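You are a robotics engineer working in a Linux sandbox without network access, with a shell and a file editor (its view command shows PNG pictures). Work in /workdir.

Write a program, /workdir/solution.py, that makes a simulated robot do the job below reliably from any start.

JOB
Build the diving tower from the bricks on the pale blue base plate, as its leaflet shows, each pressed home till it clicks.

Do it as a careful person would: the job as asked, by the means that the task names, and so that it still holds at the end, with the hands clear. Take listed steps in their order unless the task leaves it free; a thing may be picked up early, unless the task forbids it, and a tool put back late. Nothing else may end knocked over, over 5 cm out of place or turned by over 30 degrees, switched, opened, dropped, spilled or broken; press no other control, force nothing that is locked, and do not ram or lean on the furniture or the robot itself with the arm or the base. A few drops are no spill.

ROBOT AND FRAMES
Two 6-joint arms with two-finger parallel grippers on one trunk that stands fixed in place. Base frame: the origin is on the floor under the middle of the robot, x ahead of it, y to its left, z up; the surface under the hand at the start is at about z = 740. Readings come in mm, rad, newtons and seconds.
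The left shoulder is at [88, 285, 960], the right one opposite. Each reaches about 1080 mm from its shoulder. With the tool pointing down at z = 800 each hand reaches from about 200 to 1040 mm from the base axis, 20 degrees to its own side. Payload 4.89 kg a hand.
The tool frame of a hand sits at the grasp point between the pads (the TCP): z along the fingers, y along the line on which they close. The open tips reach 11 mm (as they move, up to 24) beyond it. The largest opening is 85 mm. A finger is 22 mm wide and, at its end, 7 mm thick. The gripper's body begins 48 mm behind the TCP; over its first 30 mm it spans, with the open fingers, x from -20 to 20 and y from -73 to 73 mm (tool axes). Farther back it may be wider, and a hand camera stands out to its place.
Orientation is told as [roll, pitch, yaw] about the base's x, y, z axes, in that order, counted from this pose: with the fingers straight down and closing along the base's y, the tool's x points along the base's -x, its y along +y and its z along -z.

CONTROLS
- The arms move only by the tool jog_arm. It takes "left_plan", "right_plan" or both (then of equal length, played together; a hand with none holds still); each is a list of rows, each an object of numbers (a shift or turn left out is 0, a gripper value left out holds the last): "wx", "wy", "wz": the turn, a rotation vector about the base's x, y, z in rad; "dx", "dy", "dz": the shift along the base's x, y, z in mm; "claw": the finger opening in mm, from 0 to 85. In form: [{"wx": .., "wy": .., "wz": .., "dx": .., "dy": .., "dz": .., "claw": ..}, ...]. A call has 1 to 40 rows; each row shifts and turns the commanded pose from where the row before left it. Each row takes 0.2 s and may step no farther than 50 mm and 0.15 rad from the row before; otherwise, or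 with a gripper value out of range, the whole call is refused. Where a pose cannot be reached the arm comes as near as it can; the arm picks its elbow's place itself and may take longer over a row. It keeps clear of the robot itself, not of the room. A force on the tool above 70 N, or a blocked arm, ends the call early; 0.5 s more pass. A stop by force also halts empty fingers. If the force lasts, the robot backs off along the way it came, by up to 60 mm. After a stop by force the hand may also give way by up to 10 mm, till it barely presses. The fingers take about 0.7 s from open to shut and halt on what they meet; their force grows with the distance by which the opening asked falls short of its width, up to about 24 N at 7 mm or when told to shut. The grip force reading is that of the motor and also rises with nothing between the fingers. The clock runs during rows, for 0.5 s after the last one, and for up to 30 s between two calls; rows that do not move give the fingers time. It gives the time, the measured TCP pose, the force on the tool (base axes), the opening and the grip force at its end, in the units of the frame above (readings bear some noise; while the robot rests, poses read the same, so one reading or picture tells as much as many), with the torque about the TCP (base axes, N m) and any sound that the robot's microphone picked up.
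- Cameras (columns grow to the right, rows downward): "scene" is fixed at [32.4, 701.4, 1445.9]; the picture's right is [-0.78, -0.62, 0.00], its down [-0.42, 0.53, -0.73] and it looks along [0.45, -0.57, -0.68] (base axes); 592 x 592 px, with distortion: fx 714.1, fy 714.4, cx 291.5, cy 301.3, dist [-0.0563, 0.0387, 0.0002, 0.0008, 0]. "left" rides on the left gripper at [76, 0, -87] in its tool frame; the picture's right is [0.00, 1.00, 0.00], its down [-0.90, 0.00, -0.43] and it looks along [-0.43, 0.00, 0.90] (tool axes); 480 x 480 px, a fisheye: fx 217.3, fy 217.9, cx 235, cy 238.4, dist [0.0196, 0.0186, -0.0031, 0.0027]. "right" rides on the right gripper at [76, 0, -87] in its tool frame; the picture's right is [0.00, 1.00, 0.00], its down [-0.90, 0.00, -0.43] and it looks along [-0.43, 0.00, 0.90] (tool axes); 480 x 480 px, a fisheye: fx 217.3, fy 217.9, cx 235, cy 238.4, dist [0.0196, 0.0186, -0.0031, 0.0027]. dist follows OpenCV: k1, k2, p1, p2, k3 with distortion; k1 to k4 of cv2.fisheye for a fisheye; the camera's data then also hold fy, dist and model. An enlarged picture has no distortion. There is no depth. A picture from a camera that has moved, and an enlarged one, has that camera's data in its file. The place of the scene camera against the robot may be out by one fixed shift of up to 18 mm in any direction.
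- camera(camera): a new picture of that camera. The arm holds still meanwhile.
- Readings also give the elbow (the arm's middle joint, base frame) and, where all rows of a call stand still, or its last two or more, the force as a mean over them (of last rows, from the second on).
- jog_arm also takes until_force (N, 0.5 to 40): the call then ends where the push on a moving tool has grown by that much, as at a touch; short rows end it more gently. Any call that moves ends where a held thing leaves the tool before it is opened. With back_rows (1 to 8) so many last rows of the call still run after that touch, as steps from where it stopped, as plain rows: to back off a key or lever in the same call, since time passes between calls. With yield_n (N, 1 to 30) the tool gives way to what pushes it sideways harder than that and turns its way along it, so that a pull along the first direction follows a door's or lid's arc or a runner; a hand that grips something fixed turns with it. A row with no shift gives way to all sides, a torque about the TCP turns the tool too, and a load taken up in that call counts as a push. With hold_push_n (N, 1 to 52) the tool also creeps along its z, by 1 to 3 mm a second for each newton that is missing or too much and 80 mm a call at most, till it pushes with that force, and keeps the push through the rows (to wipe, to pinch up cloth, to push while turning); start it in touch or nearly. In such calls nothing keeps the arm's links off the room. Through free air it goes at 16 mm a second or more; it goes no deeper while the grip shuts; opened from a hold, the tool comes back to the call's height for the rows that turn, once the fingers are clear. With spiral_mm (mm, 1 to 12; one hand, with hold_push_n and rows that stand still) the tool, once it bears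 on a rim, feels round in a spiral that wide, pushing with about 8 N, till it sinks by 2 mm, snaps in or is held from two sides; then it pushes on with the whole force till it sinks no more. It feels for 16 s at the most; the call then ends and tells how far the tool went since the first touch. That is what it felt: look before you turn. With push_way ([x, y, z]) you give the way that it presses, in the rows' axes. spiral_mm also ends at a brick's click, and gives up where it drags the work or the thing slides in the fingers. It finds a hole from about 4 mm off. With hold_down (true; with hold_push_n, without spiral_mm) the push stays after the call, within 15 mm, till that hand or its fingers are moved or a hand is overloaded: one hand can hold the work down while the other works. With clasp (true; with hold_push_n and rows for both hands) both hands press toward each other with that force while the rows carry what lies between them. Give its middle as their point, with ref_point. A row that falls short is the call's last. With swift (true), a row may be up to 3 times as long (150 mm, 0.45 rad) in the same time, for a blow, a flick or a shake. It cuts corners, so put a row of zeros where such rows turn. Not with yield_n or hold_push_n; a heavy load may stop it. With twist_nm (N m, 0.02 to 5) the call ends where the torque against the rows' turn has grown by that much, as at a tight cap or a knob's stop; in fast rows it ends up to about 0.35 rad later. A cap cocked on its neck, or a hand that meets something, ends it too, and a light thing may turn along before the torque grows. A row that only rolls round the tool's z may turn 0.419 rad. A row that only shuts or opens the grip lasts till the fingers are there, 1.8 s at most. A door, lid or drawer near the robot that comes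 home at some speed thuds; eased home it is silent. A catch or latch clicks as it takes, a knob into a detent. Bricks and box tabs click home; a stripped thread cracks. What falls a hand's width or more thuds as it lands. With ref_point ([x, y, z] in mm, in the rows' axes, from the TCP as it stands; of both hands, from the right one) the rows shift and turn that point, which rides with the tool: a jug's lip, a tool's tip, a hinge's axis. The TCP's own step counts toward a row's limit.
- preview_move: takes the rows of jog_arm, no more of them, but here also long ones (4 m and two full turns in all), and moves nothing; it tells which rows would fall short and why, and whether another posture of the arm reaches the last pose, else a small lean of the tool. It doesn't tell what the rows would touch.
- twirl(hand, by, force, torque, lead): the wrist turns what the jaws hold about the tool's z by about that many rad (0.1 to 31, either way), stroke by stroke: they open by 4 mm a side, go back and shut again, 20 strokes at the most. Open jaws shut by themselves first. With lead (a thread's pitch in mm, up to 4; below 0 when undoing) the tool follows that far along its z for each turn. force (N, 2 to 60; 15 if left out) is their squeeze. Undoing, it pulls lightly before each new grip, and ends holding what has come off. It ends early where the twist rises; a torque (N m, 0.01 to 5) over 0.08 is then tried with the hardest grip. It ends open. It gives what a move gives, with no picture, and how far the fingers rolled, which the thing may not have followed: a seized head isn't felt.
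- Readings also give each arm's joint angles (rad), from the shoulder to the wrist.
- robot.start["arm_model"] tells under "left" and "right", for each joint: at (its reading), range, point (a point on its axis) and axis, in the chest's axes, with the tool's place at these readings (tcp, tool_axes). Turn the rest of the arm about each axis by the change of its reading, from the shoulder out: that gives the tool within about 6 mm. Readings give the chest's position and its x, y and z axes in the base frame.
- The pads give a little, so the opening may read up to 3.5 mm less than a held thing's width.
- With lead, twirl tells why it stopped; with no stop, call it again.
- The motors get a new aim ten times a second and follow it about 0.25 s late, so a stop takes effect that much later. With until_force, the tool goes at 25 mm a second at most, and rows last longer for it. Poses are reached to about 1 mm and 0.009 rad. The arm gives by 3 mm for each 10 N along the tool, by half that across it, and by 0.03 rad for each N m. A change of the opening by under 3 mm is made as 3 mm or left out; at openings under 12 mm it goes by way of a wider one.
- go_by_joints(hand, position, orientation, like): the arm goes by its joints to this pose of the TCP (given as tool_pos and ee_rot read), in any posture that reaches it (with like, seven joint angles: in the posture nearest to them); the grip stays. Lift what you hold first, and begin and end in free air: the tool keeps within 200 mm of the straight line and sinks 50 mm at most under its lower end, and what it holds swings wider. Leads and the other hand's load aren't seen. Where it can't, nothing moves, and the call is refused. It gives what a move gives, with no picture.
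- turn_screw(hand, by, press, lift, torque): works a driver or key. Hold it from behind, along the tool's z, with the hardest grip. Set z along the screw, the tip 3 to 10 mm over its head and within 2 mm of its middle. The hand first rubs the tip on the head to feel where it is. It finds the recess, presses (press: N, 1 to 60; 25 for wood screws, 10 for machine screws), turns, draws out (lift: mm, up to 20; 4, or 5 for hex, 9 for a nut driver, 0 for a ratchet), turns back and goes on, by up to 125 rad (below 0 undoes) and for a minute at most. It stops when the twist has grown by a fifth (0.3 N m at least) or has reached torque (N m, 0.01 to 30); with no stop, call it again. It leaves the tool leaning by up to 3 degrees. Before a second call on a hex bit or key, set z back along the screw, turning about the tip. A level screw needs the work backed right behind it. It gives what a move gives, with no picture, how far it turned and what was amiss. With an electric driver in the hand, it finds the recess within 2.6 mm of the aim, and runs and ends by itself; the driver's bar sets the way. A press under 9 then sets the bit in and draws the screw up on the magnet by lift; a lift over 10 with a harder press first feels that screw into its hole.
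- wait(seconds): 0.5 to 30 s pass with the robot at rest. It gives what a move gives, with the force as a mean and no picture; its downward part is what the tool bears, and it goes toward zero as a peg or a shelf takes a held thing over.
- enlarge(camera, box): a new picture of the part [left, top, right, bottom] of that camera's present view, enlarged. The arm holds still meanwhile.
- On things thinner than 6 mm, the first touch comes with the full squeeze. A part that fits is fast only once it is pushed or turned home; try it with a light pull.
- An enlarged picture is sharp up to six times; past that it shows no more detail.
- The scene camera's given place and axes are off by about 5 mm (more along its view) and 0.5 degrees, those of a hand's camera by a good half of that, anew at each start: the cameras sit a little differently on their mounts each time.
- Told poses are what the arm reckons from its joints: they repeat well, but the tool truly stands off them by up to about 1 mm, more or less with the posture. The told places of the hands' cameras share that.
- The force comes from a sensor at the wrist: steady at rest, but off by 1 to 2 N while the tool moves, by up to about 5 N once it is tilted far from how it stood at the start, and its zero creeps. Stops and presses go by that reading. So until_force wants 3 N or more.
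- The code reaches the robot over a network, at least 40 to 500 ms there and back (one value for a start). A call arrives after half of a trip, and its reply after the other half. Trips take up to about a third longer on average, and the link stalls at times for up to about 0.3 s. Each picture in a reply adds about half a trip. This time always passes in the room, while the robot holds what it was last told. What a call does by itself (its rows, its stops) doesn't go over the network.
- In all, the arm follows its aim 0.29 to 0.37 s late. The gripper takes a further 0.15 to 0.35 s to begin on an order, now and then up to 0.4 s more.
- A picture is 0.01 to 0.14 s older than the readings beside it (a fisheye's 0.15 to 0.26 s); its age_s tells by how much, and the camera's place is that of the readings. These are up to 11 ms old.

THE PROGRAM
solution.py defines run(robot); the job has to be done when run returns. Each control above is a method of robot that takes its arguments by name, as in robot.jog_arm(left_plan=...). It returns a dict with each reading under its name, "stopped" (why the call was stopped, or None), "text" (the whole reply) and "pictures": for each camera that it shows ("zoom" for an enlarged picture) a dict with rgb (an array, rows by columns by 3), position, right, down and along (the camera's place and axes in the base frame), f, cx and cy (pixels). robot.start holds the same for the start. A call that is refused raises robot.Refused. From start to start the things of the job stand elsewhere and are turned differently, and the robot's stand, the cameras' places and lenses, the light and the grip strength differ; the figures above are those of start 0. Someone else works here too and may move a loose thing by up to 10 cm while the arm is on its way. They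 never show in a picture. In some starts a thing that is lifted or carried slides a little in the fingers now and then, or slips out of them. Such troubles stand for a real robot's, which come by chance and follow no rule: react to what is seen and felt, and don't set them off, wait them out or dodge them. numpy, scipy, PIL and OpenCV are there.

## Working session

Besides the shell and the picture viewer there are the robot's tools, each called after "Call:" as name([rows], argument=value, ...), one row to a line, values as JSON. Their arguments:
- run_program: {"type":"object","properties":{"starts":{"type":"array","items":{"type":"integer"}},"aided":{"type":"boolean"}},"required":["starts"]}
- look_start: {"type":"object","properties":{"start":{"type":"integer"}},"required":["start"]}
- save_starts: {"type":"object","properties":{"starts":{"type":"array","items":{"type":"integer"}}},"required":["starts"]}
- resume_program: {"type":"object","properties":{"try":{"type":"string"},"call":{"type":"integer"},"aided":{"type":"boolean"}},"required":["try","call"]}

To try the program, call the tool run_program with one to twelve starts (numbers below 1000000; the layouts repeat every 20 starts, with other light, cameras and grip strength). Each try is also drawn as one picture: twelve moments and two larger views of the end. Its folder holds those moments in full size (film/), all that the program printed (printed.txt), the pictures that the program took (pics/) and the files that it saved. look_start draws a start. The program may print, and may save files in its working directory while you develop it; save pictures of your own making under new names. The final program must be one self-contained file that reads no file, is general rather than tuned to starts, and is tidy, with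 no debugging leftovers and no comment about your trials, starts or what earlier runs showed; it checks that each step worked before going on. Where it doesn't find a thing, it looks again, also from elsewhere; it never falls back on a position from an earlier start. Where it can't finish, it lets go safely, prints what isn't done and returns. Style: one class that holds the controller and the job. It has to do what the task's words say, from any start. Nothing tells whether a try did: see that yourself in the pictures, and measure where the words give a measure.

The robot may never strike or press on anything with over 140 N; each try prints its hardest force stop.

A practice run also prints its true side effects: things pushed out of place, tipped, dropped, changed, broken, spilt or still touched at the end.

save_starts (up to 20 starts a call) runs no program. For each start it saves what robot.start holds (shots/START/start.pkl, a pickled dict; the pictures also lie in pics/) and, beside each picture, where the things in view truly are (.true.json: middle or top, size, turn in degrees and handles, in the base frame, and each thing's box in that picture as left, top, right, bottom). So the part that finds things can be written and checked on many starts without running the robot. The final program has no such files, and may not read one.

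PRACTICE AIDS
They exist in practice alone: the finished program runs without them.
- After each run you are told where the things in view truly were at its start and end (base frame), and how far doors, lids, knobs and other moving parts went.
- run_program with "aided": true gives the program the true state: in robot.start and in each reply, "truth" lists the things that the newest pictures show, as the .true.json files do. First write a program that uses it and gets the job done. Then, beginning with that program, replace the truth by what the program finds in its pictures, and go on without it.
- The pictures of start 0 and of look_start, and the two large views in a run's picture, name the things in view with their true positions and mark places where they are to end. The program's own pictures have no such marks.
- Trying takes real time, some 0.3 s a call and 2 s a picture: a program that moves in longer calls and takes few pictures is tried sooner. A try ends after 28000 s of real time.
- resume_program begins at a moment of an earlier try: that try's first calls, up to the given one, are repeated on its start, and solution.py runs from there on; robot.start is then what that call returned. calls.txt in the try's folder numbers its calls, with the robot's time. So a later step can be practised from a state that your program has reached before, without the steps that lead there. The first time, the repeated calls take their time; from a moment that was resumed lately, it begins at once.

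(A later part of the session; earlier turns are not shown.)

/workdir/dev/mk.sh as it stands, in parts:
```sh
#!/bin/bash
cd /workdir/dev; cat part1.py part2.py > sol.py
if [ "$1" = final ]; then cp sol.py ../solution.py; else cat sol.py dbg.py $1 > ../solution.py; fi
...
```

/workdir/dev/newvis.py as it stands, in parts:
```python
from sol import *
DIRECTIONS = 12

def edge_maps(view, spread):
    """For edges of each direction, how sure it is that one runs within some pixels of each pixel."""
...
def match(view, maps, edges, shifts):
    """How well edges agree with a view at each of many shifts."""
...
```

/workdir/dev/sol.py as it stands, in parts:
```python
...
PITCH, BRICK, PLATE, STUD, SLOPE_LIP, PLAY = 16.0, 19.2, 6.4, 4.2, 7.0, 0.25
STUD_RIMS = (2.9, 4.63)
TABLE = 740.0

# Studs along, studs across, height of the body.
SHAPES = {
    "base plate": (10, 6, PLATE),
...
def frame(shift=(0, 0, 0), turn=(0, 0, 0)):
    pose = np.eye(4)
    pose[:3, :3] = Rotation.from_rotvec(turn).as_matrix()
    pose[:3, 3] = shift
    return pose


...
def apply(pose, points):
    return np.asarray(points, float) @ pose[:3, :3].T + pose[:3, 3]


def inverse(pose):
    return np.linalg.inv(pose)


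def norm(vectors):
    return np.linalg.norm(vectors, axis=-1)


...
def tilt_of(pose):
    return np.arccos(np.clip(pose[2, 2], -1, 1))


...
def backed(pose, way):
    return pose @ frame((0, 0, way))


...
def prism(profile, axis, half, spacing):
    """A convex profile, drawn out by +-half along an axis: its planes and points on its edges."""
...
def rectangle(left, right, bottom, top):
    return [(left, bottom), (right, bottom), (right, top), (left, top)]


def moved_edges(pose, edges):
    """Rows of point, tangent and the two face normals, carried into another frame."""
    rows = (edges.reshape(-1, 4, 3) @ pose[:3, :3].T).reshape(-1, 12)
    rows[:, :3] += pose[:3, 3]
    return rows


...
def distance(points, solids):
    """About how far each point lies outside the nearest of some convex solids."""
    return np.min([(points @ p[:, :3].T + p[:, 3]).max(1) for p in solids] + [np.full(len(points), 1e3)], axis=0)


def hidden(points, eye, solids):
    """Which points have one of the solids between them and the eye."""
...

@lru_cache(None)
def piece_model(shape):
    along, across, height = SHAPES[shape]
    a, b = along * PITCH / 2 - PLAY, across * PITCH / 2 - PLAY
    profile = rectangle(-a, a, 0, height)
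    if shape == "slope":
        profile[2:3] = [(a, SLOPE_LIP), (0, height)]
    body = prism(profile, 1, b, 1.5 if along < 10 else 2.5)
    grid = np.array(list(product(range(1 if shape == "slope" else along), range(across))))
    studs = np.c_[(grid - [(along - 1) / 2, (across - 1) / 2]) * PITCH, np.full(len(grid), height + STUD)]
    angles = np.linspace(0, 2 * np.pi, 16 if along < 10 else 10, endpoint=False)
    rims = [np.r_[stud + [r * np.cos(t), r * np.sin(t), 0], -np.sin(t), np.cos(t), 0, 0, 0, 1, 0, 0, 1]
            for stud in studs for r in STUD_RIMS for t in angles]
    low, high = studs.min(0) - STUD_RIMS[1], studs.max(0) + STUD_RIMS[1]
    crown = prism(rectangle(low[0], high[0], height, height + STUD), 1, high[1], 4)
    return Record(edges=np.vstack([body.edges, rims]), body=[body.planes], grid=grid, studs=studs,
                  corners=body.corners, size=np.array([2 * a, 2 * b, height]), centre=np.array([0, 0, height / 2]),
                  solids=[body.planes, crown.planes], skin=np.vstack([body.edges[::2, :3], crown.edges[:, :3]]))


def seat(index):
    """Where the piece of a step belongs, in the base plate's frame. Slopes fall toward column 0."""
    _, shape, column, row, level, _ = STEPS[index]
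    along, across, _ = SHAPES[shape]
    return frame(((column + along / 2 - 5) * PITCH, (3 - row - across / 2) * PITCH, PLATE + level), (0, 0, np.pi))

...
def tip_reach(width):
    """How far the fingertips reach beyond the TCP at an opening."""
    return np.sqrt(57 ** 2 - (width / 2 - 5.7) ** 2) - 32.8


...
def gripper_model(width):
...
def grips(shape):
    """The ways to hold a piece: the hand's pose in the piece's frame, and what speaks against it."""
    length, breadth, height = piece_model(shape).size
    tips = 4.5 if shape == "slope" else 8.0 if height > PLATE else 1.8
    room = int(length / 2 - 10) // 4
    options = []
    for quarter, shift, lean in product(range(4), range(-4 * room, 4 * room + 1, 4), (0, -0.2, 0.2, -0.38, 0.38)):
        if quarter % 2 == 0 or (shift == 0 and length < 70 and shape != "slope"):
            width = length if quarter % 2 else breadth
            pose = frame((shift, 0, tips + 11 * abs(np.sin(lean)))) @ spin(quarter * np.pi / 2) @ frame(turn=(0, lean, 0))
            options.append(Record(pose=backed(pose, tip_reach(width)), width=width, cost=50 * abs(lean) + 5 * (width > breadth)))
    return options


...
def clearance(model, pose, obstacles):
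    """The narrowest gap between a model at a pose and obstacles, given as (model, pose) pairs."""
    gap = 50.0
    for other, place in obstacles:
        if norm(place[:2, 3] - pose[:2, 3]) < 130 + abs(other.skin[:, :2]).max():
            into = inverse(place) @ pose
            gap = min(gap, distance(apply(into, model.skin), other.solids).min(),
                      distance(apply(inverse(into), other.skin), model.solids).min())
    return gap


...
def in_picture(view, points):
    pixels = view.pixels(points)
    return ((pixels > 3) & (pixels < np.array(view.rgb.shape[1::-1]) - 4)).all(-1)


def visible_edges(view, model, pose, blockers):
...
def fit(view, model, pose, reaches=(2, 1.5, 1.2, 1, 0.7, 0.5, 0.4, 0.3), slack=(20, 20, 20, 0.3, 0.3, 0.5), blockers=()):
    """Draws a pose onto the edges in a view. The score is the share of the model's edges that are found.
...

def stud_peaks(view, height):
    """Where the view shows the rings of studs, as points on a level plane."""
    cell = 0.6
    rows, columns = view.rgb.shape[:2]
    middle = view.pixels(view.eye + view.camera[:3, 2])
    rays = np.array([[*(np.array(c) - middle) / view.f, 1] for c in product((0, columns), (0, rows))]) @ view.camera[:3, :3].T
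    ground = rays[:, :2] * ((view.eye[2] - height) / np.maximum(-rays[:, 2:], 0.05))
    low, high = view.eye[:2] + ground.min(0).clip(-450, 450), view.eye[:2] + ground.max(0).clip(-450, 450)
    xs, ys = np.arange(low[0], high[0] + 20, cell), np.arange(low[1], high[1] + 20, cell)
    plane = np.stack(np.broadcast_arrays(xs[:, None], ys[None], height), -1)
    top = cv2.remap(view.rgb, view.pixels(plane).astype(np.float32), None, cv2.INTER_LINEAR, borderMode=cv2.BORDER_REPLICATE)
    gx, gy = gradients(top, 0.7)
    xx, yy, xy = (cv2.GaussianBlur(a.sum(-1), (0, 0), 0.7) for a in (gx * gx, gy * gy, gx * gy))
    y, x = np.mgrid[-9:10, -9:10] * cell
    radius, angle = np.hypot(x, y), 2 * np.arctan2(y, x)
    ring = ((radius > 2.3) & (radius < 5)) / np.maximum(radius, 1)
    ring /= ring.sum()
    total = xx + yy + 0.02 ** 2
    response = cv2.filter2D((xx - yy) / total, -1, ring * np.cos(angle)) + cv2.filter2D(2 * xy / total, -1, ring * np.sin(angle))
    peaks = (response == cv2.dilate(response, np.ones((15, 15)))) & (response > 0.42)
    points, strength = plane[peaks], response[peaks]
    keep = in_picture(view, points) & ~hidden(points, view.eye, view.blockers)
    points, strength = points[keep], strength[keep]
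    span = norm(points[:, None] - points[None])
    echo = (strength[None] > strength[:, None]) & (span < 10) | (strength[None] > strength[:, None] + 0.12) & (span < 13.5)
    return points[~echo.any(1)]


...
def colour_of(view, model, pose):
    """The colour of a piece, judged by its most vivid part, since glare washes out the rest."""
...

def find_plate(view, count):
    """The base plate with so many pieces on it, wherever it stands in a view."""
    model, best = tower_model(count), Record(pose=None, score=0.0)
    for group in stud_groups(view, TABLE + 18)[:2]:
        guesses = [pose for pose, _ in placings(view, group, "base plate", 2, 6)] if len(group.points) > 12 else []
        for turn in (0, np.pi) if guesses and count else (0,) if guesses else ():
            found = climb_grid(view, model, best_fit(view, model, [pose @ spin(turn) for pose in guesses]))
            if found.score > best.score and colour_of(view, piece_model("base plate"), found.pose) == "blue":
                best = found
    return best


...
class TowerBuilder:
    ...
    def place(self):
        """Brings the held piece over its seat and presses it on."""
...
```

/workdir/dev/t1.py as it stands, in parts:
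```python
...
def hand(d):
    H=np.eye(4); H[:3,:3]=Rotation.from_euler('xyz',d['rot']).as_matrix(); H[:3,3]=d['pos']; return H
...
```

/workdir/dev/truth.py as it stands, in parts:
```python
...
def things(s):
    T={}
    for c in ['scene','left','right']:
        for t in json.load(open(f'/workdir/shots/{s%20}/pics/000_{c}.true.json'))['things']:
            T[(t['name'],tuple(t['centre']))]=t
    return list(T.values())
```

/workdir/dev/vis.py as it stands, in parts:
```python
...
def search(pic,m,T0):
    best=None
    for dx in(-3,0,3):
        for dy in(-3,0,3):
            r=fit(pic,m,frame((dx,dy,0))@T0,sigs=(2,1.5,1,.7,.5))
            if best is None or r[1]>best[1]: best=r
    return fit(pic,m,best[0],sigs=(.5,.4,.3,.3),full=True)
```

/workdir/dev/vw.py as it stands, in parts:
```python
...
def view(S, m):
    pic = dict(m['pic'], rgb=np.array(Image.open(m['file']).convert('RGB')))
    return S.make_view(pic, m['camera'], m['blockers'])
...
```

```bash
cd /workdir/dev && cat truth.py; cat > /tmp/d.py <<'EOF'
import sys; sys.path.insert(0,'/workdir/dev')
import numpy as np, truth
for s in range(20):
    T=truth.things(s); T=list(T.values()) if isinstance(T,dict) else T
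    P=[t for t in T if 'two-by' in t['name']]
    O=[t for t in T if 'two-by' not in t['name'] and not any(k in t['name'] for k in('base plate','board','leaflet'))]
    best=[]
    for o in O:
        a=np.radians(o['yaw']); R=np.array([[np.cos(a),np.sin(a)],[-np.sin(a),np.cos(a)]])
        d=min((np.linalg.norm((abs(R@(np.array(p['centre'][:2])-o['centre'][:2]))-np.array(o['size'][:2])/2).clip(0)),p['name'][:14]) for p in P)
        best.append((round(d[0]),o['name'][:16],o['foot_top_z'][1]-740))
    pl=[t for t in T if 'base plate' in t['name']][0]
    print(s,'plate',pl['centre'][:2],'minx',min(p['centre'][0] for p in P),'maxdy',max(abs(p['centre'][1]-pl['centre'][1]) for p in P),sorted(best)[:2], 'tallest',max([b[2] for b in best]+[0]))
EOF
python3 /tmp/d.py
```

```text
import json,numpy as np
def things(s):
    T={}
    for c in ['scene','left','right']:
        for t in json.load(open(f'/workdir/shots/{s%20}/pics/000_{c}.true.json'))['things']:
            T[(t['name'],tuple(t['centre']))]=t
    return list(T.values())
0 plate [442.0, 85.0] minx 291.0 maxdy 352.0 [(210, 'tower staircase', 70.0), (291, 'slide tower', 82.0)] tallest 82.0
1 plate [451.0, -30.0] minx 284.0 maxdy 371.0 [(139, 'tower staircase', 70.0), (219, 'slide tower', 82.0)] tallest 90.0
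2 plate [488.0, 156.0] minx 334.0 maxdy 393.0 [(149, 'tower staircase', 70.0)] tallest 70.0
3 plate [489.0, 123.0] minx 318.0 maxdy 320.0 [(188, 'tower staircase', 70.0)] tallest 70.0
4 plate [500.0, 23.0] minx 337.0 maxdy 341.0 [(203, 'tower staircase', 70.0), (278, 'slide tower', 82.0)] tallest 82.0
5 plate [376.0, 171.0] minx 218.0 maxdy 435.0 [(233, 'tower staircase', 70.0), (279, 'wooden parts hol', 88.0)] tallest 90.0
6 plate [414.0, 117.0] minx 277.0 maxdy 331.0 [] tallest 0
7 plate [541.0, 81.0] minx 382.0 maxdy 370.0 [(255, 'tower staircase', 70.0)] tallest 70.0
8 plate [396.0, -22.0] minx 259.0 maxdy 304.0 [(293, 'wooden parts hol', 88.0), (295, 'tower staircase', 70.0)] tallest 90.0
9 plate [720.0, 173.0] minx 579.0 maxdy 526.0 [(132, 'tower staircase', 70.0)] tallest 70.0
10 plate [551.0, -30.0] minx 376.0 maxdy 313.0 [(298, 'tower staircase', 70.0), (368, 'wooden parts hol', 88.0)] tallest 90.0
11 plate [413.0, -56.0] minx 276.0 maxdy 366.0 [(183, 'tower staircase', 70.0), (261, 'slide tower', 82.0)] tallest 82.0
12 plate [424.0, 178.0] minx 301.0 maxdy 469.0 [] tallest 0
13 plate [462.0, -23.0] minx 266.0 maxdy 282.0 [(296, 'tower staircase', 70.0)] tallest 70.0
14 plate [401.0, -80.0] minx 230.0 maxdy 358.0 [(194, 'tower staircase', 70.0), (232, 'beaded lane line', 38.0)] tallest 90.0
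15 plate [493.0, -77.0] minx 321.0 maxdy 354.0 [(283, 'tower staircase', 70.0), (328, 'water chute', 90.0)] tallest 90.0
16 plate [401.0, -30.0] minx 220.0 maxdy 339.0 [(276, 'tower staircase', 70.0), (344, 'wooden parts hol', 88.0)] tallest 90.0
17 plate [673.0, 4.0] minx 515.0 maxdy 326.0 [] tallest 0
18 plate [398.0, 138.0] minx 227.0 maxdy 355.0 [] tallest 0
19 plate [401.0, -30.0] minx 214.0 maxdy 364.0 [(231, 'tower staircase', 70.0), (251, 'wooden parts hol', 88.0)] tallest 90.0
```

```bash
cd /workdir/dev && python3 - <<'EOF'
import re
p=open('part1.py').read()

p=p.replace('''STUD_RIMS = (2.9, 4.63)
TABLE = 740.0
''','''STUD_RIMS = (2.9, 4.63)
TABLE = 740.0
UPRIGHT = 0.6       # A piece that is tilted by more than this has tumbled.
DIRECTIONS = 12     # So many directions of edges are told apart in a search.
''')

# outer rims can also be seen from the side
p=p.replace('''    rims = [np.r_[stud + [r * np.cos(t), r * np.sin(t), 0], -np.sin(t), np.cos(t), 0, 0, 0, 1, 0, 0, 1]
            for stud in studs for r in STUD_RIMS for t in angles]
''','''    rims = [np.r_[stud + [r * x, r * y, 0], -y, x, 0, 0, 0, 1, (x, y, 0) if r == STUD_RIMS[1] else (0, 0, 1)]
            for stud in studs for r in STUD_RIMS for x, y in zip(np.cos(angles), np.sin(angles))]
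''')

p=p.replace('''@lru_cache(None)
def grips(shape):''','''@lru_cache(None)
def table_model():
    """The layer over the table in which a piece may lie unseen."""
    layer = prism(rectangle(-900, 900, -50, 16), 1, 900, 2000)
    return Record(solids=[layer.planes], skin=layer.corners)


def laid(model, pose):
    """A pose, shifted so that the model rests on the level z = 0 with its centre over the origin."""
    return frame((*-apply(pose, model.centre)[:2], -apply(pose, model.skin)[:, 2].min())) @ pose


@lru_cache(None)
def rests(shape):
    """The poses in which a piece can come to lie."""
    model, turns = piece_model(shape), [(0, 0, 0), (np.pi, 0, 0)]
    if model.size[2] > PLATE:
        turns += [(np.pi / 2, 0, 0)] + [(0, -np.pi / 2, 0)] * (shape != "2x2 brick")
    if shape == "slope":
        turns += [(-np.pi / 2, 0, 0), (0, np.pi - np.arctan2(BRICK + STUD - SLOPE_LIP, 1.5 * PITCH - STUD_RIMS[1]), 0)]
    return [laid(model, frame(turn=turn)) for turn in turns]


@lru_cache(None)
def grips(shape):''')

p=p.replace('''    """The ways to hold a piece: the hand's pose in the piece's frame, and what speaks against it."""''',
'''    """The ways to hold an upright piece: the hand's pose in the piece's frame, and what speaks against it."""''')
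p=p.replace('''            options.append(Record(pose=backed(pose, tip_reach(width)), width=width, cost=50 * abs(lean) + 5 * (width > breadth)))
    return options
''','''            cost = 50 * abs(lean) + 5 * (width > breadth)
            options.append(Record(pose=backed(pose, tip_reach(width)), width=width, cost=cost, rest=None))
    return options


def best_hold(model, hand, width, verticals):
    """Where a hand that is turned so holds most of a piece, clear of the table with each of some verticals.

    Gives the hand's pose in the piece's frame and the area held.
    """
    across = np.array(list(product(np.arange(-50, 51, 2.5), (0,), np.arange(-50, 51, 2.5))))
    places = model.centre + apply(hand, across)
    skin = gripper_model(round(width)).skin + (0, 0, tip_reach(width))
    for up in verticals:
        lowest = (apply(hand, skin) @ up - np.minimum(1.5 + 0.12 * skin[:, 2], 10)).min()
        places = places[places @ up + lowest > (model.skin @ up).min()]
    places = places[distance(places, model.solids) < 6]
    local = (model.skin - places[:, None]) @ hand[:3, :3]
    places = places[~((abs(local[..., 0]) < 21) & (local[..., 2] > 38)).any(1)]
    pads = apply(hand, list(product((1 - width / 2, width / 2 - 1), range(-9, 10, 2), range(1, 20, 2)))[:, (1, 0, 2)])
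    areas = 4 * (distance((places[:, None] + pads).reshape(-1, 3), model.body) < 0).reshape(-1, 2, 100).all(1).sum(1)
    return (backed(frame(places[areas.argmax()]) @ hand, tip_reach(width)), areas.max()) if len(places) else (None, 0)


def righting_grips(shape, up):
    """The ways to hold a tumbled piece, each with a pose to lay it down in, upright or nearer to it.

    up is the vertical in the piece's frame. The hand leans one way to take the piece and the other to lay it down.
    """
    model, options = piece_model(shape), []
    for axis, side, way in product((0, 1), (1, -1), (1, -1)):
        if abs(up[axis]) > 0.4 or model.size[axis] > 70:
            continue
        closing, level = side * np.eye(3)[axis], np.eye(4)
        ahead = np.cross(closing, up) / norm(np.cross(closing, up))
        level[:3, :3] = np.column_stack([ahead, closing, np.cross(ahead, closing)])
        due = way * np.arctan2(level[2, 0], level[2, 2]) % (2 * np.pi)
        for turn, lean in product({0, min(due, np.pi / 2), min(due, 1.92)} if due < 3.5 else (), np.arange(0, 1.1, 0.13)):
            if turn - lean < 1.3:
                rest = inverse(level @ frame(turn=(0, way * turn, 0)))
                pose, area = best_hold(model, level @ frame(turn=(0, way * lean, 0)), model.size[axis], (up, rest[2, :3]))
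                if area > 35:
                    cost = 70 * (due - turn) + 10 * (lean ** 2 + (turn - lean) ** 2) + 600 / area
                    options.append(Record(pose=pose, width=model.size[axis], cost=cost, rest=laid(model, rest)))
    return options
'''.replace("list(product((1 - width / 2, width / 2 - 1), range(-9, 10, 2), range(1, 20, 2)))[:, (1, 0, 2)]",
            "[(x, y, z) for y in (1 - width / 2, width / 2 - 1) for x in range(-9, 10, 2) for z in range(1, 20, 2)]"))

p=p.replace('''        if norm(place[:2, 3] - pose[:2, 3]) < 130 + abs(other.skin[:, :2]).max():''',
'''        if norm(place[:2, 3] - pose[:2, 3]) < 130 + 150 * norm(pose[:2, 2]) + abs(other.skin[:, :2]).max():''')

new=open('newvis.py').read().split('DIRECTIONS = 12\n')[1].strip()
p=p.replace('''def stud_peaks(view, height):''', new+'''


def stud_peaks(view, height):''')

p=p.replace('''def find_plate(view, count):''','''def hunt(view, colour, shape, spots):
    """The best fit of a piece in a view, whichever way up it lies on one of some spots."""
    model, best = piece_model(shape), Record(colour=colour, shape=shape, pose=None, score=0.0)
    spots = spots[in_picture(view, spots) & ~hidden(spots, view.eye, view.blockers)]
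    if len(spots):
        maps = edge_maps(view, 2 * view.f / norm(spots.mean(0) - view.eye))
        tiles = np.unique(np.floor((spots - spots.min(0)) / 90), axis=0, return_inverse=True)[1].ravel()
        for rest in rests(shape):
            guesses = []
            for tile, turn in product(range(tiles.max() + 1), np.linspace(0, 2 * np.pi, 48, endpoint=False)):
                places = spots[tiles == tile]
                pose = frame(places.mean(0), (0, 0, turn)) @ rest
                edges = moved_edges(pose, visible_edges(view, model, pose, ()))
                if len(edges) >= 30:
                    scores = match(view, maps, edges[::len(edges) // 80 + 1], places - places.mean(0))
                    guesses.append((scores.max(), frame(places[scores.argmax()], (0, 0, turn)) @ rest))
            for _, guess in sorted(guesses, key=lambda guess: -guess[0])[:4]:
                found = fit(view, model, guess)
                if found.score > best.score and colour_of(view, model, found.pose) == colour:
                    best.pose, best.score = found.pose, found.score
    return best


def find_plate(view, count):''')
p=p.replace('''            if found.score > best.score and colour_of(view, piece_model("base plate"), found.pose) == "blue":''',
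'''            if found.score > best.score and (count or colour_of(view, piece_model("base plate"), found.pose) == "blue"):''')
open('part1.py','w').write(p)
EOF
cat part1.py part2.py > sol.py; cat > /tmp/e.py <<'EOF'
import sys; sys.path.insert(0,'/workdir/dev')
import sol as S, numpy as np, time
np.set_printoptions(precision=1,suppress=True)
for shape in list(S.SHAPES)[1:]:
    for r in S.rests(shape)[1:]:
        t=time.time(); o=sorted(S.righting_grips(shape,r[2,:3]),key=lambda g:g.cost)
        print(shape,r[2,:3],len(o),f'{time.time()-t:.1f}s')
        for g in o[:1]+o[2:3]:
            a=r@g.pose; b=g.rest@g.pose
            print('    cost %.0f w %.0f pick lean %.0f z %.0f | put lean %.0f z %.0f | left tilt %.0f'%(g.cost,g.width,np.degrees(S.tilt_of(a)),a[2,3],np.degrees(S.tilt_of(b)),b[2,3],np.degrees(S.tilt_of(g.rest))), 'tip', S.apply(g.pose,(0,0,-S.tip_reach(g.width))))
EOF
python3 /tmp/e.py
```

```text
2x6 plate [ 0.  0. -1.] 64 0.3s
    cost 112 w 32 pick lean 60 z 23 | put lean 50 z 79 | left tilt 70 tip [-21.    0.   -0.5]
    cost 113 w 32 pick lean 52 z 25 | put lean 58 z 76 | left tilt 70 tip [-20.    0.    0.4]
2x3 plate [ 0.  0. -1.] 104 0.2s
    cost 113 w 32 pick lean 60 z 23 | put lean 50 z 43 | left tilt 70 tip [-6.5  0.  -0.6]
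    cost 115 w 32 pick lean 45 z 26 | put lean 65 z 41 | left tilt 70 tip [8.8 0.  1.4]
2x4 brick [ 0.  0. -1.] 122 0.5s
    cost 106 w 32 pick lean 52 z 25 | put lean 58 z 55 | left tilt 70 tip [-8.6  0.  12.5]
    cost 106 w 32 pick lean 60 z 23 | put lean 50 z 59 | left tilt 70 tip [-10.3   0.   12.3]
2x4 brick [0. 1. 0.] 25 0.1s
    cost 15 w 64 pick lean 45 z 25 | put lean 45 z 22 | left tilt 0 tip [ 0.  -3.5  9.6]
    cost 15 w 64 pick lean 37 z 23 | put lean 53 z 21 | left tilt 0 tip [ 0.  -7.  10.6]
2x4 brick [1. 0. 0.] 27 0.2s
    cost 15 w 32 pick lean 45 z 38 | put lean 45 z 26 | left tilt 0 tip [-10.6   0.    9.7]
    cost 15 w 32 pick lean 52 z 36 | put lean 38 z 27 | left tilt 0 tip [-10.5   0.    8.3]
2x2 brick [ 0.  0. -1.] 120 0.3s
    cost 106 w 32 pick lean 60 z 23 | put lean 50 z 35 | left tilt 70 tip [ 0.   1.3 11.8]
    cost 106 w 32 pick lean 60 z 23 | put lean 50 z 35 | left tilt 70 tip [-1.3  0.  11.8]
2x2 brick [0. 1. 0.] 25 0.1s
    cost 15 w 32 pick lean 45 z 29 | put lean 45 z 26 | left tilt 0 tip [ 0.  -3.5  9.6]
    cost 15 w 32 pick lean 37 z 27 | put lean 53 z 25 | left tilt 0 tip [ 0.  -7.  10.6]
slope [ 0.  0. -1.] 120 0.3s
    cost 106 w 32 pick lean 60 z 23 | put lean 50 z 35 | left tilt 70 tip [-1.3  0.  11.8]
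    cost 107 w 32 pick lean 45 z 27 | put lean 65 z 26 | left tilt 70 tip [-3.5  0.  13.2]
slope [0. 1. 0.] 18 0.1s
    cost 30 w 32 pick lean 60 z 32 | put lean 30 z 27 | left tilt 0 tip [0.  4.3 7.1]
    cost 114 w 32 pick lean 0 z 27 | put lean 0 z 27 | left tilt 90 tip [  0.  -12.5   9.6]
slope [1. 0. 0.] 25 0.1s
    cost 16 w 32 pick lean 37 z 27 | put lean 53 z 25 | left tilt 0 tip [-7.   0.  10.6]
    cost 16 w 32 pick lean 45 z 29 | put lean 45 z 26 | left tilt 0 tip [-3.5  0.   9.6]
slope [ 0. -1.  0.] 18 0.1s
    cost 30 w 32 pick lean 60 z 32 | put lean 30 z 27 | left tilt 0 tip [ 0.  -4.3  7.1]
    cost 114 w 32 pick lean 0 z 27 | put lean 0 z 27 | left tilt 90 tip [ 0.  12.5 -2.9]
slope [-0.6  0.  -0.8] 30 0.1s
    cost 58 w 32 pick lean 45 z 27 | put lean 65 z 27 | left tilt 30 tip [-2.5  0.   9.4]
    cost 67 w 32 pick lean 52 z 39 | put lean 58 z 23 | left tilt 30 tip [-10.5   0.   -2.5]
```

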